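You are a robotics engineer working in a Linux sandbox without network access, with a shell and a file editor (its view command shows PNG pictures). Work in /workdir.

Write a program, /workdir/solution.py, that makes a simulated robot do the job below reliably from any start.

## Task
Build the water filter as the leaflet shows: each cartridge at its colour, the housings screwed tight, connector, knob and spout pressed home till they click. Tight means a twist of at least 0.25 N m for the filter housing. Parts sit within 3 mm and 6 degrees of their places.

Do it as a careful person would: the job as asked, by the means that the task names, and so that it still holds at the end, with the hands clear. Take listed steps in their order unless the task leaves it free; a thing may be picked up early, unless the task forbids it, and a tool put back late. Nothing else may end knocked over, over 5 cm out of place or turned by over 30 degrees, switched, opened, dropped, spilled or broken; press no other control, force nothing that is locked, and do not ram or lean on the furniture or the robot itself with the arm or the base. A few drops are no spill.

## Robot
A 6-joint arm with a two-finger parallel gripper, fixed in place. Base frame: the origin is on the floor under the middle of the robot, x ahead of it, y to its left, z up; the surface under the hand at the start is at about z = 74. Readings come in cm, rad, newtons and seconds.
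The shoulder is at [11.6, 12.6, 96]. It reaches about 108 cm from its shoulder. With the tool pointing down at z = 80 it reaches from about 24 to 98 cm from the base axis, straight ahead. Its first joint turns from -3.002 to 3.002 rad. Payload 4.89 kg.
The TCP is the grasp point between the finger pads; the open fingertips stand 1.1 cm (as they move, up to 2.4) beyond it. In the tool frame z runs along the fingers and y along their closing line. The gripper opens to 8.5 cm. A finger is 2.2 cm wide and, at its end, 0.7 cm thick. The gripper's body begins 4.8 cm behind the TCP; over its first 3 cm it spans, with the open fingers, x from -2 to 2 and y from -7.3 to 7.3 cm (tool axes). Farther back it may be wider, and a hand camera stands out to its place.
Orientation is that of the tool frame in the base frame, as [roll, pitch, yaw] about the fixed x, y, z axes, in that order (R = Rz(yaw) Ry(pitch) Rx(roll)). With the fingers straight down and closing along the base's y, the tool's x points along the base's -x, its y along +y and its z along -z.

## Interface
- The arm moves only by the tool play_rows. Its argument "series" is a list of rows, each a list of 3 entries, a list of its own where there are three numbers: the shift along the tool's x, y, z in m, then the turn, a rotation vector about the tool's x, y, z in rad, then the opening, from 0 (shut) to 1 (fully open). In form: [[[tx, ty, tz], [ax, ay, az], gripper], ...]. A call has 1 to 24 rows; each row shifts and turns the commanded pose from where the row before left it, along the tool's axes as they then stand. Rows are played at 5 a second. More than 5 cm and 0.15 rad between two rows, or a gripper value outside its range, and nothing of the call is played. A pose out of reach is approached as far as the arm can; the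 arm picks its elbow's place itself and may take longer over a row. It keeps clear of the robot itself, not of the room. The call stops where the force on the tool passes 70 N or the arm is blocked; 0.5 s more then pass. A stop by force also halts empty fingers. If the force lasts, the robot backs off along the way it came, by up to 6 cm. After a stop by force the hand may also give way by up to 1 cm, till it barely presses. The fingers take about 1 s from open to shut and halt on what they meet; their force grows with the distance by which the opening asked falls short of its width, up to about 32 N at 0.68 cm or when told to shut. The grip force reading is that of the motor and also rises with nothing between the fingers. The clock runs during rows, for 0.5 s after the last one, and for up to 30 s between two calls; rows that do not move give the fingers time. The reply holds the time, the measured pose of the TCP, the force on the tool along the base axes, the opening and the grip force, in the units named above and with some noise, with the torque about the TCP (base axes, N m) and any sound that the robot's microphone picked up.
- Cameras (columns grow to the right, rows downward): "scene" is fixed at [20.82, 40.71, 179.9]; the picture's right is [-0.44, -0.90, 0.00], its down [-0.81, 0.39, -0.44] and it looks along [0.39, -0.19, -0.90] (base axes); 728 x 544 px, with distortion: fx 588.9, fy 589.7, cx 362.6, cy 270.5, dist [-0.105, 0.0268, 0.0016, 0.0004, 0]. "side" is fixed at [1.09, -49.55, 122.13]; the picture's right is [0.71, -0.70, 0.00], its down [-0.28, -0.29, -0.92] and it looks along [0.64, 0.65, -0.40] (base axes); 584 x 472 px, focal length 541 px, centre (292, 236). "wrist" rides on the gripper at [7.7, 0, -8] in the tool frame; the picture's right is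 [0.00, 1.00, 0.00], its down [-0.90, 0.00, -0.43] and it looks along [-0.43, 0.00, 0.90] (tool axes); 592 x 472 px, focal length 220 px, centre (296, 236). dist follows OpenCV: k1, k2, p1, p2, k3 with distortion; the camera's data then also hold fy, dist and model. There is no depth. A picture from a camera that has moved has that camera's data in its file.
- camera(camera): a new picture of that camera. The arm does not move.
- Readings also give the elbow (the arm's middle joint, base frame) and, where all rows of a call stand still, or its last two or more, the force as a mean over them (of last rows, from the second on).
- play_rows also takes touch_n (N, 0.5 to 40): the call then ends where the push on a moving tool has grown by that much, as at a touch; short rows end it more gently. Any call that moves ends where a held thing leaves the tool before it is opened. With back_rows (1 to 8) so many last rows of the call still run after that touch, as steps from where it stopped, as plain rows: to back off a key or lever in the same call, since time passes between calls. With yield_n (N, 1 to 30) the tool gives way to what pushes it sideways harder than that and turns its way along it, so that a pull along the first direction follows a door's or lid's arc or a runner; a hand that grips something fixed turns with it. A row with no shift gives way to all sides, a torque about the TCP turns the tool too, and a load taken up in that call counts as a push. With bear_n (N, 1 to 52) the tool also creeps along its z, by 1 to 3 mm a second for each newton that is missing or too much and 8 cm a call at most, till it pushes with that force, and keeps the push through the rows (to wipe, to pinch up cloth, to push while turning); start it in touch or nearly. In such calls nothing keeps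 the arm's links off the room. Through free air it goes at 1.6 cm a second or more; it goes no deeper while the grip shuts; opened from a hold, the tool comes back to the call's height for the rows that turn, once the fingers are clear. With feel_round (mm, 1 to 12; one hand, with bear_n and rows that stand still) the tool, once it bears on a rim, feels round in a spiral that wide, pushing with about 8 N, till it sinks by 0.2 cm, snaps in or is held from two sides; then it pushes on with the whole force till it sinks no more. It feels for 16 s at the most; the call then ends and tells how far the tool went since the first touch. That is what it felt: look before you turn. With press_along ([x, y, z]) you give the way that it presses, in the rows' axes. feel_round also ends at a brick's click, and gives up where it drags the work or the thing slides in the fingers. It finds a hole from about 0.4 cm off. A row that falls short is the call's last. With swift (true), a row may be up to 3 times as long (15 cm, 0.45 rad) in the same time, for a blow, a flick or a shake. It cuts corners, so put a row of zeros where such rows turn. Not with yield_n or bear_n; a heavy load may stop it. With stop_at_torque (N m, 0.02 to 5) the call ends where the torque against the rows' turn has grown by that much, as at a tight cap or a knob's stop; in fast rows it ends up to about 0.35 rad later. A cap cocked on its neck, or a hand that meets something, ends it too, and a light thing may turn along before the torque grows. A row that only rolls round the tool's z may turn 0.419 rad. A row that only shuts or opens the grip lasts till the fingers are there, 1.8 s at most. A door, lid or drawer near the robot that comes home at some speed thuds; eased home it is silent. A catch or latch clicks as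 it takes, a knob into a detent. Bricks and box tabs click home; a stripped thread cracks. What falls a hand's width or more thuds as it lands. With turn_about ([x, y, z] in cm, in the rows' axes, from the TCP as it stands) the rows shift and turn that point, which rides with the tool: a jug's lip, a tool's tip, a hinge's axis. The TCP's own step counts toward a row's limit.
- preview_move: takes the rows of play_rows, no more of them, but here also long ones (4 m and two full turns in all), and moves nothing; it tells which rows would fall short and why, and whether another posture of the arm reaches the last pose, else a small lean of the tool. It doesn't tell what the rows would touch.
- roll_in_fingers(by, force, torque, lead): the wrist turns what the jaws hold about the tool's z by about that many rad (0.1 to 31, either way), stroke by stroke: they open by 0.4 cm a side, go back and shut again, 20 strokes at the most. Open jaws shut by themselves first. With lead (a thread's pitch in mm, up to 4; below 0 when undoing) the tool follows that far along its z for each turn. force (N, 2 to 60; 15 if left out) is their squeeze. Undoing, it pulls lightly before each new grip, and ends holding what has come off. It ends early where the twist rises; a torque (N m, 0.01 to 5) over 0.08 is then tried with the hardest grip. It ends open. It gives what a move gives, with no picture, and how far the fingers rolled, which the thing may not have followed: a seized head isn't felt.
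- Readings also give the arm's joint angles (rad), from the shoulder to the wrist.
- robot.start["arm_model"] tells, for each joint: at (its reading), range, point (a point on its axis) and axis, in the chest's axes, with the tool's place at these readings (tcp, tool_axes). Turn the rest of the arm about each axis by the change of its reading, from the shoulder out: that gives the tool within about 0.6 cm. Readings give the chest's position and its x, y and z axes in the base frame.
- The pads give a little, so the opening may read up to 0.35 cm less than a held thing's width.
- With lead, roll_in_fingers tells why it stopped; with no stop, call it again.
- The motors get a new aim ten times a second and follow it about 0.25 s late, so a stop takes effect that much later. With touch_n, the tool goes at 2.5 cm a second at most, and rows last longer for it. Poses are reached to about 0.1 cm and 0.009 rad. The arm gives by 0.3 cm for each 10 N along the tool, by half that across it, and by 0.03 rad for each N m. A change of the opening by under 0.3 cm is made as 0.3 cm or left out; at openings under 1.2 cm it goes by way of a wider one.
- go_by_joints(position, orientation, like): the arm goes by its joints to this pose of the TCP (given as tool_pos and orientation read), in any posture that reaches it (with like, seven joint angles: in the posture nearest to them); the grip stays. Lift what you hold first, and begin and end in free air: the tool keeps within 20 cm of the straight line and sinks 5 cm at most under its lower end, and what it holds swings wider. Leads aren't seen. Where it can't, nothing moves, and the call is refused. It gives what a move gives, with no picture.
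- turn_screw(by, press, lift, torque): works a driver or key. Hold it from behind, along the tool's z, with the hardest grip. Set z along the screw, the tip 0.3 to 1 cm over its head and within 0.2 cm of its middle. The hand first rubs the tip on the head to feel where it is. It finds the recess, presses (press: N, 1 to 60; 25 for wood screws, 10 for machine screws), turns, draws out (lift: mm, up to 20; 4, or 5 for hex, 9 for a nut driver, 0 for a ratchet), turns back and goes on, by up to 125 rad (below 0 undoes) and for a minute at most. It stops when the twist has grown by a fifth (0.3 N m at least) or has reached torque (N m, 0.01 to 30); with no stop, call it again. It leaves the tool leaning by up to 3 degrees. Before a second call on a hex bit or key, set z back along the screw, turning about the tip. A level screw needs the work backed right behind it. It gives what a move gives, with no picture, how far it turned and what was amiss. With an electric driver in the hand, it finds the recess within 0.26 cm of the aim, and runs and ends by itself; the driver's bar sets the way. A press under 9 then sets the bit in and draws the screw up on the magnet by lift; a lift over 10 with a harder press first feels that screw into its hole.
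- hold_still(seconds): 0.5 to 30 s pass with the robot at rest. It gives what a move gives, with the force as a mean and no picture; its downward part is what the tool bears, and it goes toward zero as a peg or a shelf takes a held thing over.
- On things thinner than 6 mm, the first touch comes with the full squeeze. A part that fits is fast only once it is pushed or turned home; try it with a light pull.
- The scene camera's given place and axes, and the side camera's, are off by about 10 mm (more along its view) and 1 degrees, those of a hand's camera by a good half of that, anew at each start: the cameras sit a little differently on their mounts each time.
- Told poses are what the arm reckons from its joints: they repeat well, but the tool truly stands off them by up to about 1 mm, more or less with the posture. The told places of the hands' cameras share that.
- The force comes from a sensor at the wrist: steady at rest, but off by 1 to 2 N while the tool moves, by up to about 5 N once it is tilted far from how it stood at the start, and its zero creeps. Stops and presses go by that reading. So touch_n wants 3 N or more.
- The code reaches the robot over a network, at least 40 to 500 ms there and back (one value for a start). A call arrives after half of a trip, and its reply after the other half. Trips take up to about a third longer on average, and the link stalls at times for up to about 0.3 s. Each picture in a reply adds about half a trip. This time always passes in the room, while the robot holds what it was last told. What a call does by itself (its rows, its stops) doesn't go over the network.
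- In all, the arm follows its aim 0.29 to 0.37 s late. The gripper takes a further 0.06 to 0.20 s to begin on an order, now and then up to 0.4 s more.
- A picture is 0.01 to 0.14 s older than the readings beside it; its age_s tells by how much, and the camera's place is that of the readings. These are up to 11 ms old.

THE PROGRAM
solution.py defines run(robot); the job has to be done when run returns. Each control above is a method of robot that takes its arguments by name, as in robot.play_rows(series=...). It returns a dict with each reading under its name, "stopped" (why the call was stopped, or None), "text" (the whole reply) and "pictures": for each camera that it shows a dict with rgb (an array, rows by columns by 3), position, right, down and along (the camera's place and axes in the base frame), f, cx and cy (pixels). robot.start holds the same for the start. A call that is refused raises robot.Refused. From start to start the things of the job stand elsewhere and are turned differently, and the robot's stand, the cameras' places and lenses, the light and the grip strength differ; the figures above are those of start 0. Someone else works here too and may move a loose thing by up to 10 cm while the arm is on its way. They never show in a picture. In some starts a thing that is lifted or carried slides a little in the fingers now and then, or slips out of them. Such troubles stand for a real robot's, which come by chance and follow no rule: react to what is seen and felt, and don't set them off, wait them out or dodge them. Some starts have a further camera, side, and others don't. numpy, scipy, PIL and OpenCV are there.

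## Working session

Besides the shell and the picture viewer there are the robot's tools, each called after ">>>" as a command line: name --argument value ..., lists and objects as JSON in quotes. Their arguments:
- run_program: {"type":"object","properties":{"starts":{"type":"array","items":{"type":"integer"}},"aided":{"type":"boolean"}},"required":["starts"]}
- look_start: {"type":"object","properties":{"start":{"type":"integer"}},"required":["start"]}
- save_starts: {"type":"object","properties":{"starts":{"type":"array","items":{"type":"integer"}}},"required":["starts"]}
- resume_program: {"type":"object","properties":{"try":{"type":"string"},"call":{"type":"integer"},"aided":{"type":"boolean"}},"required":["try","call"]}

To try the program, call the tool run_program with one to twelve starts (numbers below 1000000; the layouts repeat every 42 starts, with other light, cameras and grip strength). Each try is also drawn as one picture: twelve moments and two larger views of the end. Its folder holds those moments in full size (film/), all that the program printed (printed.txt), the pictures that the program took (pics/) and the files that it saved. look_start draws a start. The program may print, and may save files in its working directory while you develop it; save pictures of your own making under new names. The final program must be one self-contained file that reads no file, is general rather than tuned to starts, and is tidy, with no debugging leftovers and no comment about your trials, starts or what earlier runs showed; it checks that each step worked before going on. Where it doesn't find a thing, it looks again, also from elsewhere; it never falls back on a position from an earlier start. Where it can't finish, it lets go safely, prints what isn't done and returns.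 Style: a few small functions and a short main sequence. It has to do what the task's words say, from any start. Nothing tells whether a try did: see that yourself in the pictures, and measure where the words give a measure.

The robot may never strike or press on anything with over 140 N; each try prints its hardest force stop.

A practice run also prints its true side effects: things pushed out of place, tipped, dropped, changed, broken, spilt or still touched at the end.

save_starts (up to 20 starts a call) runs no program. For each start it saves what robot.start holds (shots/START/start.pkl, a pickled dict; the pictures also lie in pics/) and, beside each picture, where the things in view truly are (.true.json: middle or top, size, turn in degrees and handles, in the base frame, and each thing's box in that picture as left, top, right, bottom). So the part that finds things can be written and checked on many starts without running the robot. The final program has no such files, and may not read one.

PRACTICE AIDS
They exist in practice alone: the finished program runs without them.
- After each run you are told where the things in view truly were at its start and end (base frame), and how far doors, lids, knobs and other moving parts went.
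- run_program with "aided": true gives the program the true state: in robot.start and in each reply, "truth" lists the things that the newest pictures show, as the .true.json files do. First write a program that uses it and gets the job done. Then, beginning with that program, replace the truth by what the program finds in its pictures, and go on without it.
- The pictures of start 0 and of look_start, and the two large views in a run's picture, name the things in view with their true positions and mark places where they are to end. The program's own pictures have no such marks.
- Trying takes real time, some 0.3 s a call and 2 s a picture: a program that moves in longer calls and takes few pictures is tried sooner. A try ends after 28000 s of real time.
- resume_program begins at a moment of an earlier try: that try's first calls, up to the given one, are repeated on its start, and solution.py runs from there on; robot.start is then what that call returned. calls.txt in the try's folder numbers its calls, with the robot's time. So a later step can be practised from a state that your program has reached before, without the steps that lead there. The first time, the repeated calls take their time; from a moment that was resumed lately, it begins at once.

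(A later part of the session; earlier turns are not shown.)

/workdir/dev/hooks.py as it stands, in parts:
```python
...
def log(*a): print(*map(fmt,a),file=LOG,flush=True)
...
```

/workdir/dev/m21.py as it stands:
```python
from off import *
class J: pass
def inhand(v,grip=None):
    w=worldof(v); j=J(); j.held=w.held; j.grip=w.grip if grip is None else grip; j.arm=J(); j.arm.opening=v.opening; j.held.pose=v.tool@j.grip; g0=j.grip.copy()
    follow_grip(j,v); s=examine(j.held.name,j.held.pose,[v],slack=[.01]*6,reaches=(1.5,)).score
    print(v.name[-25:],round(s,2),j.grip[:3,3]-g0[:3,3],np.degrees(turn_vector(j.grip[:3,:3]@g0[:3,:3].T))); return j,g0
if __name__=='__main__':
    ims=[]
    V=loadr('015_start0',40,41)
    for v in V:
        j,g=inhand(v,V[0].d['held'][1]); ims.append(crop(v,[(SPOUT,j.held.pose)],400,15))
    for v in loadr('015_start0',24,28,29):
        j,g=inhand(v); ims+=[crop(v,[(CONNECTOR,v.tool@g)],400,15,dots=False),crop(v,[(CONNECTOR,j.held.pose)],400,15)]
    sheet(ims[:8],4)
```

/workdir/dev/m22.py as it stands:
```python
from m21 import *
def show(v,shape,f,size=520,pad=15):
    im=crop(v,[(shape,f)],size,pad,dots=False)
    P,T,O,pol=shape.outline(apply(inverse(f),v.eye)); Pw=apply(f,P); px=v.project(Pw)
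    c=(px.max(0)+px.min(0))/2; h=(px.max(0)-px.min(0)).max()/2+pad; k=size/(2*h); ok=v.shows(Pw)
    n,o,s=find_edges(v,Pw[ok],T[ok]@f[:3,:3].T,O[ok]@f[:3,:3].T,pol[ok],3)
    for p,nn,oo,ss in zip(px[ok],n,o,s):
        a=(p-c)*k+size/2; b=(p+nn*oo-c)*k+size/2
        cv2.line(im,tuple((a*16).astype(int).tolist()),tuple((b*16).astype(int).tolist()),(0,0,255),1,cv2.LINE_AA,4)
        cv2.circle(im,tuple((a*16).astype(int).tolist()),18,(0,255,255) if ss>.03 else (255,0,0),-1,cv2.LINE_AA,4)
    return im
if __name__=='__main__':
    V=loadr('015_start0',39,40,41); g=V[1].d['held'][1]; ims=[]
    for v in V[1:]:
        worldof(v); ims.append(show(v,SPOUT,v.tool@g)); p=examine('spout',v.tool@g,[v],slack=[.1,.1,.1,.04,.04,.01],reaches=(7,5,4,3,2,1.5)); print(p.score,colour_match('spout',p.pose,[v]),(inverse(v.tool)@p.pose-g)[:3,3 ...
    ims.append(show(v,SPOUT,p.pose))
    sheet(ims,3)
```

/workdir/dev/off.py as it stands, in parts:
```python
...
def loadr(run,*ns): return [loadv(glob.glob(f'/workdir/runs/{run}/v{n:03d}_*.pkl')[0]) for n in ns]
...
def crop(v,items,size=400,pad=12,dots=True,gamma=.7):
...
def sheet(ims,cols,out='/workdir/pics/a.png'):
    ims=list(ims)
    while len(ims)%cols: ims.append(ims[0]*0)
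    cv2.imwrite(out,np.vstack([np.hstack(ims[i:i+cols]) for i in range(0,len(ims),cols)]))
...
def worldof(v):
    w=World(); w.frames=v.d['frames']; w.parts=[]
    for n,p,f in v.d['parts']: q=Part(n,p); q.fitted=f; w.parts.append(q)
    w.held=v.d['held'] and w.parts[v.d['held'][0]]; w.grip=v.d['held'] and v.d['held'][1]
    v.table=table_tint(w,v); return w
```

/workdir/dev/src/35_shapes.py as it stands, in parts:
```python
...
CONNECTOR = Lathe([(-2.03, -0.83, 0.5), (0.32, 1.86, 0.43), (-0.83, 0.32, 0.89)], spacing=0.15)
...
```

```bash
cd /workdir
grep -h SLID runs/016_*/log.txt | wc -l; for s in 0 1 2 3 4 5 6 7 8 9 10 11; do echo "== $s $(grep picked runs/016_start$s/log.txt | awk '{print $6}' | sort -n | sed -n '1p;$p' | tr '\n' ' ')"; grep SLID runs/016_start$s/log.txt | grep -v -E "insert|seal \[.*drop_seal" | cut -c1-130 | head -12; done
```

```text
74
== 0 31.10 31.30 
114.20 SLID let_go seal [-0.10 0.21 1.43] tilt 0 / 6.98 w 1.48 down [0.00 0.14 0.99]
152.90 SLID let_go seal [0.03 0.13 1.44] tilt 0 / 6.98 w 1.48 down [0.02 0.14 0.99]
191.00 SLID let_go seal [0.01 0.03 0.53] tilt 16 / 6.95 w 1.48 down [0.04 0.15 0.99]
== 1 31.10 33.20 
104.50 SLID let_go seal [-0.02 -0.12 1.46] tilt 0 / 6.84 w 1.48 down [0.00 -0.13 0.99]
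139.90 SLID let_go seal [0.06 -0.12 1.43] tilt 0 / 7.08 w 1.48 down [-0.00 -0.14 0.99]
175.40 SLID let_go seal [-0.11 -0.12 1.32] tilt 0 / 7.13 w 1.48 down [-0.00 -0.14 0.99]
== 2 40.00 43.30 
103.50 SLID let_go seal [0.05 0.14 1.43] tilt 0 / 6.86 w 1.47 down [0.01 0.13 0.99]
138.30 SLID let_go seal [0.09 0.15 1.43] tilt 0 / 7.04 w 1.47 down [0.06 0.14 0.99]
174.40 SLID let_go seal [0.03 -0.12 1.33] tilt 0 / 7.10 w 1.47 down [0.00 -0.13 0.99]
246.80 SLID let_go carbon cartridge [-0.00 -0.57 -0.00] tilt 90 / 89.94 w 4.56 down [0.00 -0.00 1.00]
269.00 SLID set_down carbon cartridge [-13.61 -1.94 5.30] tilt 90 / 86.24 w 2.49 down [-0.68 0.21 0.70]
270.00 SLID recover carbon cartridge [-2.01 -4.42 -0.47] tilt 90 / 86.20 w 2.49 down [-0.68 0.21 0.70]
1042.30 SLID line_up collar [3.90 3.36 15.29] tilt 62 / 16.22 w 2.16 down [-0.03 -0.19 0.98]
1043.40 SLID recover collar [0.09 0.50 0.18] tilt 67 / 16.38 w 2.16 down [-0.03 -0.19 0.98]
== 3 41.50 43.40 
105.70 SLID let_go seal [0.07 -0.02 1.45] tilt 0 / 6.79 w 1.48 down [0.00 -0.13 0.99]
140.90 SLID let_go seal [-0.02 -0.14 1.33] tilt 0 / 7.09 w 1.48 down [-0.01 -0.14 0.99]
176.10 SLID let_go seal [0.02 -0.13 1.36] tilt 0 / 6.76 w 1.48 down [-0.00 -0.13 0.99]
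== 4 29.10 32.30 
101.50 SLID let_go seal [0.03 0.14 1.43] tilt 0 / 6.91 w 1.48 down [0.00 0.14 0.99]
136.20 SLID let_go seal [-0.04 -0.14 1.43] tilt 0 / 6.97 w 1.48 down [-0.01 -0.13 0.99]
171.10 SLID let_go seal [0.04 -0.04 1.46] tilt 0 / 6.94 w 1.48 down [-0.04 -0.14 0.99]
210.50 SLID let_go sediment cartridge [0.01 0.42 0.10] tilt 90 / 89.94 w 4.64 down [-0.00 -0.00 1.00]
624.30 SLID let_go housing [-0.16 -0.16 0.30] tilt 0 / 0.27 w 6.23 down [-0.01 -0.01 1.00]
898.00 SLID let_go connector [0.07 -0.49 -0.00] tilt 90 / 90.05 w 2.72 down [0.05 -0.00 1.00]
965.20 SLID line_up connector [-11.71 9.53 12.90] tilt 89 / 61.71 w 0.72 down [-0.30 0.28 0.91]
1123.80 SLID let_go connector [0.53 0.00 0.47] tilt 0 / 0.27 w 2.75 down [0.75 0.01 0.66]
1279.00 SLID let_go collar [0.47 -0.05 0.49] tilt 0 / 0.24 w 4.20 down [0.27 -0.00 0.96]
== 5 35.00 36.10 
115.90 SLID let_go seal [-0.03 0.11 1.44] tilt 0 / 7.05 w 1.49 down [0.00 0.13 0.99]
156.30 SLID let_go seal [-0.07 0.10 1.44] tilt 0 / 6.72 w 1.49 down [0.01 0.13 0.99]
197.20 SLID let_go seal [-0.01 0.05 1.43] tilt 0 / 7.24 w 1.49 down [-0.00 0.14 0.99]
644.40 SLID line_up housing [-0.01 -0.09 0.67] tilt 0 / 0.17 w 5.33 down [-0.00 -0.00 1.00]
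714.40 SLID set_down housing [0.01 -0.10 0.29] tilt 7 / 0.12 w 5.33 down [-0.77 -0.00 0.64]
720.40 SLID let_go housing [0.24 0.01 0.75] tilt 0 / 0.12 w 6.20 down [-0.77 -0.00 0.64]
799.80 SLID let_go housing [-0.17 0.12 0.41] tilt 0 / 0.16 w 6.20 down [0.65 -0.00 0.76]
913.40 SLID line_up housing [0.01 -0.01 -0.76] tilt 1 / 0.43 w 5.27 down [-0.00 0.01 1.00]
== 6 29.20 32.30 
113.20 SLID let_go seal [-0.17 0.20 1.41] tilt 0 / 7.22 w 1.48 down [0.02 0.13 0.99]
150.90 SLID let_go seal [-0.12 0.12 1.44] tilt 0 / 6.53 w 1.48 down [-0.00 0.11 0.99]
193.30 SLID let_go seal [-0.10 -0.20 1.40] tilt 0 / 6.88 w 1.48 down [-0.00 -0.13 0.99]
369.60 SLID let_go cap [-0.29 -0.06 0.12] tilt 0 / 0.53 w 5.28 down [0.03 0.00 1.00]
541.30 SLID let_go housing [0.02 -0.12 0.28] tilt 0 / 0.27 w 6.20 down [-0.02 0.01 1.00]
839.00 SLID let_go housing [-0.07 -0.38 0.00] tilt 91 / 90.33 w 6.20 down [-0.02 0.00 1.00]
== 7 37.80 39.30 
100.80 SLID let_go seal [-0.01 0.24 1.39] tilt 0 / 7.18 w 1.48 down [0.00 0.14 0.99]
133.80 SLID let_go seal [0.09 -0.10 1.34] tilt 0 / 6.85 w 1.48 down [0.01 -0.13 0.99]
168.70 SLID let_go seal [0.13 -0.05 1.44] tilt 0 / 7.34 w 1.48 down [0.00 -0.14 0.99]
933.80 SLID let_go connector [-0.08 -0.49 0.01] tilt 90 / 89.95 w 2.72 down [0.02 -0.01 1.00]
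== 8 38.90 41.40 
104.00 SLID let_go seal [-0.10 0.21 1.41] tilt 0 / 6.72 w 1.48 down [-0.00 0.13 0.99]
138.80 SLID let_go seal [0.02 0.15 1.42] tilt 0 / 6.81 w 1.48 down [-0.00 0.14 0.99]
175.30 SLID let_go seal [0.02 0.14 1.42] tilt 0 / 6.83 w 1.48 down [0.01 0.14 0.99]
544.50 SLID line_up cap [-1.00 0.12 11.65] tilt 0 / 0.18 w 3.17 down [-0.00 0.00 1.00]
1298.00 SLID let_go connector [1.90 -0.07 -0.41] tilt 90 / 0.22 w 2.77 down [0.77 -0.00 0.64]
== 9 26.20 29.30 
112.90 SLID let_go seal [0.05 0.14 1.42] tilt 0 / 7.11 w 1.45 down [0.03 0.14 0.99]
150.50 SLID let_go seal [0.05 0.03 1.44] tilt 0 / 7.21 w 1.47 down [0.01 0.13 0.99]
190.20 SLID let_go seal [0.09 0.14 1.51] tilt 0 / 6.82 w 1.47 down [0.01 0.13 0.99]
989.80 SLID set_down connector [-4.66 -0.28 12.32] tilt 90 / 89.80 w 0.71 down [-0.00 -0.00 1.00]
991.00 SLID recover connector [-2.31 -3.71 0.09] tilt 90 / 89.80 w 0.71 down [-0.00 -0.00 1.00]
2027.80 SLID let_go spout [-10.76 0.01 5.89] tilt 118 / 0.13 w 2.05 down [-0.01 0.03 1.00]
== 10 33.80 37.40 
117.30 SLID let_go seal [-0.08 -0.04 1.46] tilt 0 / 7.03 w 1.48 down [-0.01 -0.13 0.99]
156.10 SLID let_go seal [-0.02 -0.13 1.32] tilt 0 / 7.06 w 1.48 down [0.00 -0.14 0.99]
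196.90 SLID let_go seal [-0.01 -0.24 1.32] tilt 0 / 7.09 w 1.48 down [-0.00 -0.14 0.99]
1487.40 SLID let_go spout [-22.76 -11.48 11.94] tilt 91 / 8.31 w 2.03 down [-0.09 -0.10 0.99]
== 11 41.40 44.20 
94.20 SLID let_go seal [0.12 0.15 1.52] tilt 0 / 6.81 w 1.48 down [0.01 0.13 0.99]
127.00 SLID let_go seal [0.09 0.25 1.42] tilt 0 / 7.14 w 1.48 down [-0.00 0.14 0.99]
160.10 SLID let_go seal [0.08 0.02 1.44] tilt 0 / 7.02 w 1.48 down [0.01 0.13 0.99]
```

```bash
cd /workdir; sed -n '/inspect seal/,$p' runs/016_start0/log.txt | sed -n '1,52p' | cut -c1-170
```

```text
85.20 #16 inspect seal True [-24.52 -1.10 1.94] moved [-0.03 -0.01 -0.01] err[-0.07 0.01 -0.03] t0/0
85.20 grasp 1 s cost 0.63 slant 0.00 lean 0.00 gap 1.50 seats True roll -0.01
98.60 picked w 0.64 f 31.10 [0.03 0.00 -0.12]
101.70 #18 inhand 0.78 0.77 [0.05 -0.02 -0.10] deg 0.99 err[-0.00 0.02 0.05] t1/1
101.70 base 0.69 [0.02 -0.05 0.01] -0.09
103.90 #19 inhand 0.81 0.81 [0.01 -0.02 -0.03] deg 0.33 err[-0.01 0.07 -0.03] t1/1
103.90 base 0.74 [-0.01 0.03 -0.01] 0.04
107.50 drop_seal
    112.60 drop_seal touch=3 at [-9.22 0.59 6.94] F [0.40 0.10 0.70] Tz 0.02 w 0.64 stopped in row 5: the force 
114.20 SLID let_go seal [-0.10 0.21 1.43] tilt 0 / 6.98 w 1.48 down [0.00 0.14 0.99]
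116.30 #20 SITS seal 0.65 [-0.03 0.09 -0.02] deg 0.91 err[0.03 -0.05 -0.06] t0/0
116.30 DONE seal err[0.03 -0.05 -0.06] t0/0 

122.90 #22 inspect seal True [-31.47 -0.26 1.95] moved [-0.02 -0.02 -0.02] err[-0.06 0.03 -0.02] t0/0
122.90 grasp 0 s cost 0.63 slant 0.00 lean 0.00 gap 1.50 seats True roll 0.08
136.40 picked w 0.68 f 31.10 [0.04 0.00 -0.13]
140.10 #24 inhand 0.77 0.76 [0.02 -0.04 -0.06] deg 0.88 err[0.00 -0.01 0.04] t1/1
140.10 base 0.82 [0.00 0.04 -0.01] 0.04
142.30 #25 inhand 0.79 0.80 [0.01 -0.01 -0.04] deg 0.36 err[0.06 -0.02 0.05] t1/0
142.30 base 0.75 [0.02 -0.07 -0.01] -0.15
144.50 drop_seal
    150.90 drop_seal touch=3 at [-0.62 0.04 6.98] F [0.20 -0.10 0.10] Tz -0.01 w 0.64 stopped in row 4: the force 
152.90 SLID let_go seal [0.03 0.13 1.44] tilt 0 / 6.98 w 1.48 down [0.02 0.14 0.99]
154.90 #26 SITS seal 0.66 [-0.03 0.09 -0.04] deg 0.26 err[0.01 0.02 -0.08] t0/0
154.90 DONE seal err[0.01 0.02 -0.08] t0/0 

162.10 #28 inspect seal True [-38.46 0.48 1.97] moved [-0.04 -0.03 -0.08] err[-0.07 -0.01 -0.04] t0/0
162.10 grasp 0 s cost 0.63 slant 0.00 lean 0.00 gap 1.50 seats True roll -0.10
175.40 picked w 0.64 f 31.30 [0.08 0.00 -0.15]
179.80 #30 inhand 0.83 0.81 [-0.04 -0.05 -0.10] deg 2.19 err[-0.03 0.01 -0.01] t2/3
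179.80 base 0.84 [-0.04 0.03 0.01] 0.11
182.10 #31 inhand 0.77 0.75 [0.03 -0.02 -0.03] deg 0.98 err[-0.04 -0.06 -0.00] t1/1
182.10 base 0.80 [-0.03 0.03 -0.02] -0.01
184.30 drop_seal
    187.60 drop_seal touch=3 at [7.74 -0.53 7.07] F [0.00 -0.40 0.90] Tz 0.02 w 0.64 stopped in row 4: the force 
    189.40 drop_seal touch=3 at [7.73 -0.52 7.02] F [0.90 -0.10 0.70] Tz -0.02 w 0.64 stopped in row 5: the force 
191.00 SLID let_go seal [0.01 0.03 0.53] tilt 16 / 6.95 w 1.48 down [0.04 0.15 0.99]
193.00 #32 SITS NOT seal 0.28 [0.01 0.03 0.08] deg 0.05 err[-0.03 -0.03 -0.99] t0/16
198.80 #34 SITS NOT seal 0.21 [-0.11 -0.00 0.06] deg 1.46 err[-0.03 -0.03 -0.99] t0/16
198.80 SETBACK fit_part the seal does not sit right
198.80 recover
208.40 search_near
219.40 #40 inspect seal False [5.80 0.00 3.00] moved [0.00 0.00 0.00] err[-0.03 -0.03 -0.99] t0/16
219.40 search_everywhere
219.40 survey
250.10 search_everywhere
250.10 survey
302.20 search_everywhere
302.20 survey
354.20 search_everywhere
354.20 survey
406.80 search_everywhere
```

```bash
cd /workdir; for s in 1 3 4 6 7 8 9 10 11; do echo "== $s"; awk '/inspect spout/{f=1} f' runs/016_start$s/log.txt | grep -v -E "^[0-9.]+ base|recover|^$" | head -9 | cut -c1-200 | sed 's/stopped in row.*//'; done
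```

```text
== 1
1105.60 #136 inspect spout True [42.77 0.12 1.00] moved [-0.02 0.04 -0.01] err[-0.05 -0.06 -0.28] t4/4
1105.60 grasp 1 s cost 3.38 slant -0.00 lean 3.94 gap 1.50 seats True roll -0.52
1117.30 picked w 1.16 f 32.20 [0.04 0.00 0.01]
1121.00 #138 inhand 0.80 0.79 [0.16 -0.01 -0.00] deg 0.79 err[-0.10 -0.12 -0.14] t1/0
1123.00 #139 inhand 0.73 0.71 [0.13 0.01 -0.01] deg 0.58 err[-0.10 -0.19 -0.15] t1/1
    1126.90 insert touch=4 at [12.01 1.58 18.23] F [0.20 -0.90 0.10] Tz 0.02 w 1.16 
    1145.80 insert bear_=22 feel_=3 at [12.17 1.67 16.25] F [-0.60 2.80 6.80] Tz 0.00 w 1.16 the tool went since the first touch: [0.08, -0.17, -0.05]
1145.80 NOT INSERTED short 0.10 [0.11 -0.08]
1150.60 #140 inhand 0.83 0.82 [0.23 -0.00 -0.03] deg 1.17 err[-0.04 -0.18 -0.16] t1/1
== 3
969.50 #123 inspect spout True [41.45 -4.39 0.94] moved [0.06 0.10 0.04] err[-0.13 -0.05 -0.31] t4/4
969.50 grasp 1 s cost 3.41 slant 0.00 lean 3.99 gap 1.50 seats True roll -0.66
982.60 picked w 1.16 f 42.90 [-0.05 0.00 0.03]
986.30 #125 inhand 0.75 0.78 [0.15 0.00 0.00] deg 0.68 err[0.00 -0.11 -0.18] t1/0
988.30 #126 inhand 0.79 0.79 [0.04 -0.01 0.02] deg 0.27 err[-0.05 -0.13 -0.26] t0/1
    993.40 insert touch=4 at [12.01 1.57 18.32] F [0.40 -0.80 0.20] Tz 0.00 w 1.16 
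    1001.80 insert bear_=22 feel_=3 at [11.78 1.62 16.01] F [-0.30 0.10 1.30] Tz 0.00 w 1.16 the tool went since the first touch: [-0.01, 0.27, -2.31] heard: snap 
1001.80 inserted short -0.19 [0.11 0.33]
1004.90 DONE spout err[-0.11 -0.16 -0.16] t0/0 
== 4
1358.30 #174 inspect spout True [42.00 6.15 1.08] moved [0.01 0.10 -0.07] err[-0.03 -0.06 -0.19] t4/4
1358.30 grasp 1 s cost 2.72 slant 10.00 lean 13.83 gap 1.50 seats True roll 2.60
1374.70 picked w 1.16 f 31.80 [-0.07 0.00 0.04]
1388.00 #176 inhand 0.58 0.59 [0.01 -0.01 -0.01] deg 0.11 err[0.00 0.02 -0.11] t0/1
1390.10 #177 inhand 0.66 0.68 [0.03 0.01 -0.00] deg 0.09 err[-0.00 -0.01 -0.08] t0/0
    1393.80 insert touch=4 at [11.96 1.51 18.49] F [-0.60 -1.30 -0.20] Tz 0.07 w 1.16 
    1401.70 insert bear_=22 feel_=3 at [12.27 1.24 16.29] F [-3.30 -1.60 1.70] Tz 0.06 w 1.16 the tool went since the first touch: [-0.3, -0.26, -2.21] heard: snap 
1401.70 inserted short 0.12 [-0.13 -0.22]
1405.10 DONE spout err[-0.21 0.10 -0.22] t0/0 
== 6
1240.40 #148 inspect spout True [41.78 7.05 0.90] moved [-0.10 0.11 -0.13] err[-0.10 -0.02 -0.17] t5/4
1240.40 grasp 1 s cost 3.44 slant 0.00 lean 5.03 gap 1.50 seats True roll -0.81
1254.90 picked w 1.16 f 31.50 [-0.07 0.00 -0.02]
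1258.70 #150 inhand 0.58 0.59 [0.16 0.03 -0.05] deg 1.11 err[-0.00 -0.09 -0.06] t1/1
1261.10 #151 inhand 0.58 0.60 [0.11 0.01 -0.01] deg 0.51 err[-0.01 -0.07 -0.03] t0/1
    1265.70 insert touch=4 at [11.93 1.54 18.16] F [0.30 1.20 -0.10] Tz 0.00 w 1.16 
    1285.10 insert bear_=22 feel_=3 at [12.10 1.65 16.11] F [-0.40 3.70 5.70] Tz 0.00 w 1.16 the tool went since the first touch: [0.05, -0.19, -0.05]
1285.10 NOT INSERTED short 0.03 [0.14 -0.02]
1290.20 #152 inhand 0.33 0.44 [-0.61 -0.03 0.51] deg 0.30 err[0.18 0.55 -0.58] t0/0
== 7
1106.30 #145 inspect spout True [42.40 4.15 0.93] moved [0.00 0.06 -0.11] err[-0.08 -0.06 -0.28] t4/4
1106.30 grasp 1 s cost 3.40 slant -0.00 lean 3.85 gap 1.50 seats True roll -0.66
1117.70 picked w 1.16 f 38.60 [0.02 0.00 -0.03]
1121.30 #147 inhand 0.77 0.76 [0.22 -0.01 -0.00] deg 1.08 err[-0.02 -0.20 -0.11] t1/0
1123.20 #148 inhand 0.67 0.71 [0.17 -0.04 -0.08] deg 0.74 err[-0.02 -0.21 -0.05] t1/1
    1127.00 insert touch=4 at [11.99 1.59 18.23] F [-1.50 0.20 0.10] Tz 0.01 w 1.16 
    1133.00 insert bear_=22 feel_=3 at [11.96 1.65 16.01] F [-1.20 0.80 1.40] Tz 0.05 w 1.16 the tool went since the first touch: [0.05, 0.02, -2.23] heard: snap 
1133.00 inserted short -0.04 [0.20 0.03]
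1136.00 DONE spout err[-0.03 -0.19 -0.12] t0/0 
== 8
1491.00 #243 inspect spout True [42.43 2.24 0.96] moved [0.15 0.21 -0.06] err[-0.11 0.02 -0.36] t4/4
1491.00 grasp 1 s cost 3.39 slant 0.00 lean 4.43 gap 1.50 seats True roll -0.63
1503.50 picked w 1.15 f 40.20 [-0.01 0.00 -0.04]
1507.20 #245 inhand 0.72 0.71 [0.18 -0.03 -0.05] deg 1.09 err[0.07 -0.03 -0.17] t1/0
1509.50 #246 inhand 0.71 0.71 [0.05 -0.03 0.01] deg 0.30 err[0.05 -0.09 -0.12] t0/1
    1514.00 insert touch=4 at [11.88 1.59 17.54] F [-0.50 0.30 0.80] Tz 0.01 w 1.15
    1516.20 insert touch=4 at [11.91 1.60 16.17] F [0.10 0.10 3.30] Tz 0.02 w 1.15
    1533.70 insert bear_=22 feel_=3 at [12.11 1.63 16.13] F [-0.30 3.70 8.80] Tz 0.02 w 1.15 the tool went since the first touch: [0.02, -0.21, -0.03]
1533.70 NOT INSERTED short 0.05 [0.07 -0.02]
== 9
1310.70 #156 inspect spout True [42.59 3.10 1.04] moved [-0.07 -0.12 -0.03] err[0.03 -0.05 -0.22] t4/4
1310.70 grasp 1 s cost 3.39 slant -0.00 lean 3.75 gap 1.50 seats True roll -0.61
1323.30 picked w 1.15 f 29.00 [-0.05 0.00 -0.01]
1327.10 #158 inhand 0.76 0.80 [-0.07 -0.01 0.01] deg 0.12 err[0.02 0.01 -0.22] t0/0
1329.50 #159 inhand 0.76 0.77 [-0.15 -0.00 -0.00] deg 0.59 err[-0.03 0.11 -0.23] t1/0
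    1333.90 insert touch=4 at [12.01 1.42 18.37] F [0.10 -0.80 -0.40] Tz 0.01 w 1.15 
    1351.40 insert bear_=22 feel_=3 at [12.22 1.56 18.30] F [1.80 1.90 5.70] Tz -0.02 w 1.15 the tool went since the first touch: [0.07, -0.25, -0.04]
1351.40 NOT INSERTED short 2.15 [0.17 -0.06]
1355.50 #160 inhand 0.38 0.51 [-0.21 0.01 0.20] deg 0.64 err[-0.14 0.49 -0.52] t1/3
== 10
1201.90 #132 inspect spout True [41.46 0.73 1.03] moved [0.08 0.09 -0.03] err[-0.06 -0.03 -0.16] t4/4
1201.90 grasp 1 s cost 3.39 slant -0.00 lean 4.12 gap 1.50 seats True roll -0.59
1217.00 picked w 1.16 f 37.10 [0.02 0.00 0.02]
1220.70 #134 inhand 0.66 0.68 [-0.07 0.01 -0.01] deg 0.17 err[-0.04 0.03 -0.11] t0/1
1223.30 #135 inhand 0.66 0.69 [-0.03 0.01 -0.03] deg 0.15 err[0.02 0.03 -0.04] t0/0
    1227.90 insert touch=4 at [11.98 1.58 18.25] F [-0.40 -0.10 0.10] Tz 0.01 w 1.16 
    1247.00 insert bear_=22 feel_=3 at [11.95 1.81 16.24] F [-2.50 -0.30 7.60] Tz -0.01 w 1.16 the tool went since the first touch: [0.21, 0.05, -0.04]
1247.00 NOT INSERTED short 0.11 [0.16 0.05]
1252.20 #136 inhand 0.72 0.73 [-0.19 0.03 -0.03] deg 0.73 err[-0.05 0.04 -0.11] t1/0
== 11
868.20 #118 inspect spout True [40.12 -5.35 0.99] moved [-0.05 -0.01 -0.06] err[-0.03 -0.01 -0.21] t4/4
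868.20 grasp 1 s cost 2.04 slant -0.00 lean 3.70 gap 1.50 seats True roll 2.47
882.40 picked w 1.16 f 43.90 [0.04 0.00 0.02]
885.80 #120 inhand 0.69 0.68 [-0.08 -0.02 0.01] deg 0.42 err[0.02 -0.05 -0.14] t1/0
887.50 #121 inhand 0.68 0.68 [0.04 -0.01 -0.00] deg 0.08 err[0.02 0.04 -0.17] t0/0
    891.00 insert touch=4 at [12.01 1.50 18.39] F [-1.30 -0.10 1.10] Tz 0.00 w 1.16 
    899.20 insert bear_=22 feel_=3 at [11.98 1.17 16.18] F [-1.40 0.40 1.00] Tz -0.03 w 1.16 the tool went since the first touch: [-0.32, 0.0, -2.21] heard: snap 
899.20 inserted short 0.01 [-0.36 0.03]
902.20 DONE spout err[-0.11 0.25 -0.15] t0/0 
```

```bash
cd /workdir; for s in 1 6 8 9 10; do echo "== $s"; awk '/inspect spout/{f=1} f' runs/016_start$s/log.txt | grep -E "insert|INSERT|SETB|inhand" | head -22 | tail -n +3| cut -c1-230 | sed 's/stopped in row [0-9]*: the force.*/STOP/; s/the tool went since the first touch/went/; s/stopped in row.*/SANK/;s/ Tz [-0-9.]* w 1.1.//'; done | cut -c1-140 | head -90
```

```text
== 1
    1126.90 insert touch=4 at [12.01 1.58 18.23] F [0.20 -0.90 0.10] STOP
    1145.80 insert bear_=22 feel_=3 at [12.17 1.67 16.25] F [-0.60 2.80 6.80] went: [0.08, -0.17, -0.05]
1145.80 NOT INSERTED short 0.10 [0.11 -0.08]
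1150.60 #140 inhand 0.83 0.82 [0.23 -0.00 -0.03] deg 1.17 err[-0.04 -0.18 -0.16] t1/1
1152.80 #141 inhand 0.79 0.79 [0.08 0.00 -0.03] deg 0.35 err[-0.14 -0.22 -0.21] t0/1
    1156.60 insert touch=4 at [11.93 1.58 18.32] F [0.30 -1.00 1.00] STOP
    1164.20 insert bear_=22 feel_=4 at [12.08 1.57 16.05] F [0.40 -2.10 1.30] went: [0.0, -0.14, -2.25] heard: snap SANK
1164.20 inserted short -0.06 [0.15 -0.06]
== 6
    1265.70 insert touch=4 at [11.93 1.54 18.16] F [0.30 1.20 -0.10] STOP
    1285.10 insert bear_=22 feel_=3 at [12.10 1.65 16.11] F [-0.40 3.70 5.70] went: [0.05, -0.19, -0.05]
1285.10 NOT INSERTED short 0.03 [0.14 -0.02]
1290.20 #152 inhand 0.33 0.44 [-0.61 -0.03 0.51] deg 0.30 err[0.18 0.55 -0.58] t0/0
1292.70 #153 inhand 0.51 0.52 [0.08 -0.00 -0.01] deg 0.36 err[0.14 0.50 -0.56] t0/0
    1297.80 insert touch=4 at [11.98 0.95 18.19] F [0.00 -0.30 0.60] STOP
1315.40 SLID insert spout [0.11 -0.29 -0.14] tilt 2 / 0.38 w 1.16 down [0.02 0.01 1.00]
    1315.40 insert bear_=22 feel_=4 at [11.98 1.00 18.15] F [-2.10 0.20 8.20] went: [0.03, -0.01, -0.04]
1315.40 NOT INSERTED short 1.58 [0.05 -0.09]
1319.90 #154 inhand 0.45 0.54 [0.78 0.00 -0.60] deg 0.92 err[-0.06 -0.07 -0.03] t1/2
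1322.60 #155 inhand 0.60 0.60 [0.02 0.01 -0.02] deg 0.04 err[0.01 -0.09 -0.12] t0/1
    1328.60 insert touch=4 at [12.01 1.59 18.10] F [-0.10 0.00 0.70] STOP
    1339.40 insert bear_=22 feel_=5 at [12.00 1.64 15.72] F [-4.30 -2.50 1.10] went: [0.06, 0.0, -2.39] heard: snap SANK
1339.40 inserted short -0.25 [0.17 0.06]
== 8
    1514.00 insert touch=4 at [11.88 1.59 17.54] F [-0.50 0.30 0.80]
    1516.20 insert touch=4 at [11.91 1.60 16.17] F [0.10 0.10 3.30]
    1533.70 insert bear_=22 feel_=3 at [12.11 1.63 16.13] F [-0.30 3.70 8.80] went: [0.02, -0.21, -0.03]
1533.70 NOT INSERTED short 0.05 [0.07 -0.02]
1538.50 #247 inhand 0.68 0.70 [-0.06 -0.03 0.02] deg 0.22 err[-0.02 -0.03 -0.20] t0/1
1540.90 #248 inhand 0.68 0.69 [0.09 -0.02 -0.02] deg 0.43 err[0.11 -0.04 -0.26] t0/1
    1545.70 insert touch=4 at [11.86 1.59 17.53] F [0.40 0.20 0.90]
    1547.80 insert touch=4 at [11.88 1.60 16.15] F [-0.90 0.00 1.80]
    1565.40 insert bear_=22 feel_=4 at [11.82 1.61 16.06] F [-1.40 0.30 8.70] went: [0.0, 0.07, -0.06]
1565.40 NOT INSERTED short -0.01 [0.08 -0.04]
1570.30 #249 inhand 0.55 0.59 [0.19 -0.02 -0.06] deg 1.05 err[0.03 -0.04 -0.12] t1/0
1572.50 #250 inhand 0.66 0.65 [-0.03 -0.04 -0.03] deg 0.24 err[0.02 -0.08 -0.15] t0/2
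    1576.80 insert touch=4 at [11.90 1.60 18.04] F [-0.60 -0.10 1.20] STOP
    1590.00 insert bear_=22 feel_=5 at [11.81 1.34 15.95] F [0.00 0.00 2.50] went: [-0.22, 0.08, -2.09] SANK
1590.00 NOT INSERTED short -0.04 [-0.19 -0.05]
1592.60 SETBACK fit_part the spout did not go home
1597.20 #251 inhand 0.69 0.69 [-0.06 -0.02 -0.05] deg 0.49 err[0.10 -0.11 -0.16] t1/3
1599.30 #252 inhand 0.62 0.64 [-0.18 -0.01 0.00] deg 0.80 err[0.09 -0.02 -0.19] t1/2
    1605.10 insert touch=4 at [11.94 1.58 17.40] F [-0.80 -0.10 0.50]
    1607.20 insert touch=4 at [11.88 1.66 15.97] F [-0.60 -1.10 3.40]
== 9
    1333.90 insert touch=4 at [12.01 1.42 18.37] F [0.10 -0.80 -0.40] STOP
    1351.40 insert bear_=22 feel_=3 at [12.22 1.56 18.30] F [1.80 1.90 5.70] went: [0.07, -0.25, -0.04]
1351.40 NOT INSERTED short 2.15 [0.17 -0.06]
1355.50 #160 inhand 0.38 0.51 [-0.21 0.01 0.20] deg 0.64 err[-0.14 0.49 -0.52] t1/3
1357.90 #161 inhand 0.35 0.53 [-0.43 0.01 0.44] deg 0.19 err[-0.11 0.98 -0.91] t0/2
    1362.80 insert touch=4 at [12.01 0.65 18.23] F [-1.00 -1.50 -0.20]
    1364.20 insert touch=4 at [12.01 0.61 18.20] F [-0.40 -0.90 -0.30] STOP
    1382.40 insert bear_=22 feel_=4 at [11.89 0.61 17.25] F [0.10 -2.90 7.10] went: [-0.01, 0.11, -0.07]
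1382.40 NOT INSERTED short 0.47 [0.02 -0.09]
1387.10 #162 inhand 0.52 0.53 [0.13 0.00 -0.04] deg 0.88 err[-0.20 1.04 -0.96] t1/3
1389.60 #163 inhand 0.48 0.59 [-0.35 0.00 0.37] deg 0.15 err[-0.11 1.47 -1.34] t0/2
    1394.40 insert touch=4 at [11.94 0.17 18.51] F [-0.40 -1.10 -1.20]
    1396.60 insert touch=4 at [11.95 0.16 17.03] F [-0.50 -1.20 -1.50]
    1415.20 insert bear_=22 feel_=5 at [11.44 0.29 15.93] F [-2.30 -2.30 6.90] went: [0.21, 0.47, -0.09]
1415.20 NOT INSERTED short -1.15 [0.12 0.41]
1418.10 SETBACK fit_part the spout did not go home
1422.90 #164 inhand 0.40 0.52 [0.66 -0.00 -0.72] deg 0.35 err[-0.22 0.92 -0.83] t0/4
1425.50 #165 inhand 0.49 0.51 [0.04 0.01 0.01] deg 0.25 err[-0.20 0.97 -0.85] t0/3
    1431.80 insert touch=4 at [12.01 0.71 17.90] F [-0.40 -1.00 -1.00]
    1433.60 insert touch=4 at [12.01 0.71 17.15] F [0.30 -1.00 -0.30] STOP
== 10
    1227.90 insert touch=4 at [11.98 1.58 18.25] F [-0.40 -0.10 0.10] STOP
    1247.00 insert bear_=22 feel_=3 at [11.95 1.81 16.24] F [-2.50 -0.30 7.60] went: [0.21, 0.05, -0.04]
1247.00 NOT INSERTED short 0.11 [0.16 0.05]
1252.20 #136 inhand 0.72 0.73 [-0.19 0.03 -0.03] deg 0.73 err[-0.05 0.04 -0.11] t1/0
1254.90 #137 inhand 0.72 0.73 [-0.08 0.03 -0.02] deg 0.38 err[-0.01 0.11 -0.08] t1/1
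    1259.50 insert touch=4 at [11.97 1.53 18.30] F [0.20 -0.50 0.50] STOP
    1277.20 insert bear_=22 feel_=4 at [11.92 1.60 18.23] F [-0.80 -2.50 7.40] went: [0.02, 0.06, -0.05]
1277.20 NOT INSERTED short 2.15 [0.08 -0.19]
1281.50 #138 inhand 0.62 0.69 [0.29 0.03 -0.06] deg 1.46 err[-0.10 0.17 -0.11] t2/4
1284.20 #139 inhand 0.61 0.67 [-0.17 0.00 -0.04] deg 0.70 err[-0.04 0.27 -0.11] t1/2
    1288.80 insert touch=4 at [11.96 1.50 18.24] F [-0.60 -0.30 0.60] STOP
    1306.50 insert bear_=22 feel_=5 at [11.72 1.02 18.20] F [-0.20 -3.70 7.70] went: [-0.51, 0.23, -0.05]
1306.50 NOT INSERTED short 2.22 [-0.41 0.05]
1308.40 SETBACK fit_part the spout did not go home
1313.50 #140 inhand 0.68 0.73 [-0.00 -0.02 -0.05] deg 0.17 err[0.03 0.30 -0.18] t0/3
1316.10 #141 inhand 0.61 0.66 [0.01 -0.00 -0.04] deg 0.09 err[-0.05 0.24 -0.10] t0/3
    1320.60 insert touch=4 at [11.97 1.45 18.16] F [-0.30 -0.40 0.20] STOP
    1338.30 insert bear_=22 feel_=3 at [11.90 1.71 18.12] F [-2.40 0.20 8.30] went: [0.25, 0.07, -0.05]
1338.30 NOT INSERTED short 2.22 [0.09 0.07]
1342.70 #142 inhand 0.66 0.68 [-0.04 0.03 -0.04] deg 0.25 err[-0.06 0.35 -0.14] t0/3
```

```bash
cd /workdir; cat > lg.sh <<'E'
#!/bin/bash
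# lg.sh run start from to : compact log between sim times
awk -v a=$3 -v b=$4 '$1+0>=a && $1+0<=b' runs/$1_start$2/log.txt | grep -v -E "^[0-9.]+ base 0.[5-9]|^$" | sed 's/stopped in row [0-9]*: the force.*/STOP/; s/the tool went since the first touch/went/; s/stopped in row [0-9]*: it sank.*/SANK/; s/stopped in row [0-9]*: the torque.*/TORQ/' | cut -c1-${5:-150}
E
chmod +x lg.sh; ./lg.sh 016 4 1010 1135; echo; ./lg.sh 016 8 1170 1290 | grep -v "^[0-9.]* grasp" | head -20; echo;  ./lg.sh 016 9 1040 1120 | head -14
```

```text
1010.50 #131 inhand 0.46 0.49 [-0.00 0.00 0.02] deg 0.49 err[-0.01 0.04 0.10] t0/0
1010.50 base 0.42 [0.01 -0.00 0.01] -0.04
1012.20 #132 inhand 0.44 0.56 [-0.04 0.00 2.39] deg 0.23 err[1.39 1.46 -1.39] t0/0
1012.20 base 0.36 [0.00 0.00 0.00] -0.00
1012.20 refind_base
    1028.60 insert touch=4 at [-19.40 -2.81 7.80] F [-1.00 0.00 -0.90] Tz 0.11 w 1.77
    1030.00 insert touch=4 at [-19.39 -2.81 7.41] F [-1.00 0.20 -1.30] Tz 0.11 w 1.77
    1048.20 insert bear_=25 feel_=3 at [-19.39 -3.10 6.07] F [1.00 -2.30 6.50] Tz 0.09 w 1.77 went: [-0.28, 0.01, -0.17]
1048.20 NOT INSERTED short -1.28 [-0.18 0.07]
1052.90 #135 inhand 0.40 0.47 [0.04 0.00 0.01] deg 0.31 err[1.20 1.28 -1.34] t1/0
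1054.70 #136 inhand 0.44 0.45 [-0.17 0.01 -0.04] deg 1.42 err[1.33 1.37 -1.12] t1/1
1054.70 base 0.49 [0.00 0.01 0.01] 0.00
    1058.60 insert touch=4 at [-19.44 -2.84 7.73] F [-1.00 -0.60 -0.90] Tz 0.13 w 1.77
    1060.10 insert touch=4 at [-19.45 -2.79 7.34] F [-0.60 -0.30 -0.90] Tz 0.10 w 1.77
    1078.30 insert bear_=25 feel_=4 at [-19.53 -2.74 6.05] F [-2.30 1.30 6.00] Tz 0.15 w 1.77 went: [0.09, 0.04, -0.05]
1078.30 NOT INSERTED short -1.29 [0.06 0.06]
1083.00 #137 inhand 0.38 0.45 [0.07 0.00 0.03] deg 0.65 err[1.30 1.26 -1.28] t1/1
1084.60 #138 inhand 0.39 0.42 [-0.06 0.00 -0.02] deg 0.62 err[1.28 1.31 -1.26] t1/1
1084.60 base 0.48 [0.01 0.01 0.01] -0.03
    1090.00 insert touch=4 at [-19.44 -2.83 7.72] F [-0.90 -0.50 -0.50] Tz 0.13 w 1.77
    1091.40 insert touch=4 at [-19.47 -2.82 7.31] F [-0.90 -0.50 -0.70] Tz 0.13 w 1.77
    1109.70 insert bear_=25 feel_=5 at [-19.95 -2.67 6.01] F [-3.40 0.10 7.10] Tz 0.11 w 1.77 went: [0.24, 0.43, -0.02]
1109.70 NOT INSERTED short -1.34 [0.24 0.49]
1112.30 SETBACK fit_part the connector did not go home
1112.30 recover
1114.70 put_aside
1114.70 set_down
1118.30 #139 inhand 0.35 0.42 [-0.05 -0.00 -0.01] deg 0.25 err[1.24 1.31 -1.29] t0/1
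1123.80 SLID let_go connector [0.53 0.00 0.47] tilt 0 / 0.27 w 2.75 down [0.75 0.01 0.66]
1133.90 search_near

1175.70 #201 inhand 0.42 0.59 [-0.23 -0.00 0.33] deg 0.16 err[0.13 0.46 0.14] t0/0
1175.70 base 0.32 [0.00 0.00 0.00] 0.00
1175.70 refind_base
1188.20 #204 inhand 0.67 0.68 [-0.01 0.00 0.01] deg 0.14 err[0.14 0.45 0.12] t0/1
1188.20 base 0.39 [0.00 0.00 0.00] 0.00
1188.20 refind_base
    1202.70 insert touch=4 at [-17.24 -2.36 6.95] F [-1.80 -3.50 4.60] Tz 0.45 w 1.80 STOP
    1214.70 insert bear_=25 feel_=3 at [-17.21 -2.82 5.96] F [-1.70 -3.20 5.50] Tz 0.53 w 1.76 went: [-0.43, -0.02, -0.97] SANK
1214.70 NOT INSERTED short 0.60 [-0.33 0.01]
1219.50 #207 inhand 0.34 0.45 [-0.11 0.00 2.25] deg 0.25 err[0.60 2.16 -1.35] t0/18
1219.50 base 0.49 [0.00 -0.06 -0.02] 0.11
1221.40 #208 inhand 0.33 0.41 [-0.03 -0.00 -0.01] deg 0.20 err[0.53 2.18 -1.30] t0/19
1221.40 base 0.40 [0.00 0.00 0.00] 0.00
1221.40 refind_base
    1236.90 insert touch=4 at [-17.79 -4.18 7.57] F [-1.50 -1.90 4.30] Tz 0.27 w 1.76
    1238.40 insert touch=4 at [-17.70 -4.10 7.14] F [-2.00 -3.00 4.40] Tz 0.39 w 1.76
    1256.50 insert bear_=25 feel_=4 at [-18.15 -4.98 5.19] F [-7.60 -6.10 11.60] Tz 0.26 w 1.76 went: [-0.85, 0.49, -0.48]
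1256.50 NOT INSERTED short -1.85 [-0.94 0.15]
1261.80 #211 inhand 0.24 0.39 [-0.69 0.01 -0.23] deg 0.02 err[0.57 2.33 -0.66] t0/48
1261.80 base 0.42 [0.01 -0.05 -0.01] 0.10

1046.10 #123 inhand 0.43 0.56 [-0.31 -0.00 0.40] deg 0.46 err[0.34 0.50 -0.03] t0/1
1048.20 #124 inhand 0.54 0.55 [0.00 -0.00 -0.00] deg 0.22 err[0.28 0.51 -0.08] t0/1
1048.20 base 0.48 [-0.03 -0.02 -0.01] -0.13
    1052.10 insert touch=4 at [-17.68 -1.83 7.41] F [1.90 -2.80 0.70] Tz 0.09 w 1.77 STOP
    1062.00 insert bear_=25 feel_=3 at [-17.83 -1.97 6.66] F [2.60 -3.50 1.90] Tz 0.09 w 1.77 went: [-0.13, 0.15, -0.74] SANK
1062.00 NOT INSERTED short 0.54 [-0.14 0.07]
1066.40 #125 inhand 0.37 0.42 [0.07 -0.00 0.03] deg 0.56 err[0.32 0.46 -0.20] t1/22
1068.50 #126 inhand 0.33 0.42 [-0.72 0.00 1.15] deg 0.53 err[0.90 1.55 -0.70] t1/23
    1073.10 insert touch=4 at [-18.31 -2.83 7.22] F [2.40 -2.80 0.10] Tz 0.04 w 1.77
    1074.60 insert touch=4 at [-18.30 -2.85 7.14] F [2.80 -2.60 0.30] Tz 0.01 w 1.77 STOP
    1083.50 insert bear_=25 feel_=4 at [-18.41 -3.03 6.04] F [2.40 -2.80 0.20] Tz 0.06 w 1.77 went: [-0.17, 0.14, -1.09] SANK
1083.50 NOT INSERTED short -0.66 [-0.20 -0.02]
1088.20 #127 inhand 0.32 0.39 [-0.10 -0.00 -0.06] deg 1.29 err[0.95 1.60 -0.69] t1/19
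1090.20 #128 inhand 0.32 0.34 [-0.03 -0.00 -0.03] deg 0.30 err[0.92 1.62 -0.67] t0/18
```

```bash
cd /workdir/dev; cat > m26.py <<'E'
from m22 import *
ims=[]
for r,n in (('016_start4',131),('016_start4',132),('016_start8',201),('016_start9',123)):
    v=loadr(r,n)[0]; w=worldof(v); g=w.grip
    ims.append(crop(v,[(CONNECTOR,v.tool@g)],390,40,dots=False))
for r,n in (('016_start4',131),('016_start4',132),('016_start8',201),('016_start9',123)):
    v=loadr(r,n)[0]; w=worldof(v); g=w.grip
    ims.append(show(v,CONNECTOR,v.tool@g,390,40))
sheet(ims,4)
E
timeout 100 python3 m26.py
```

```text
(no output)
```

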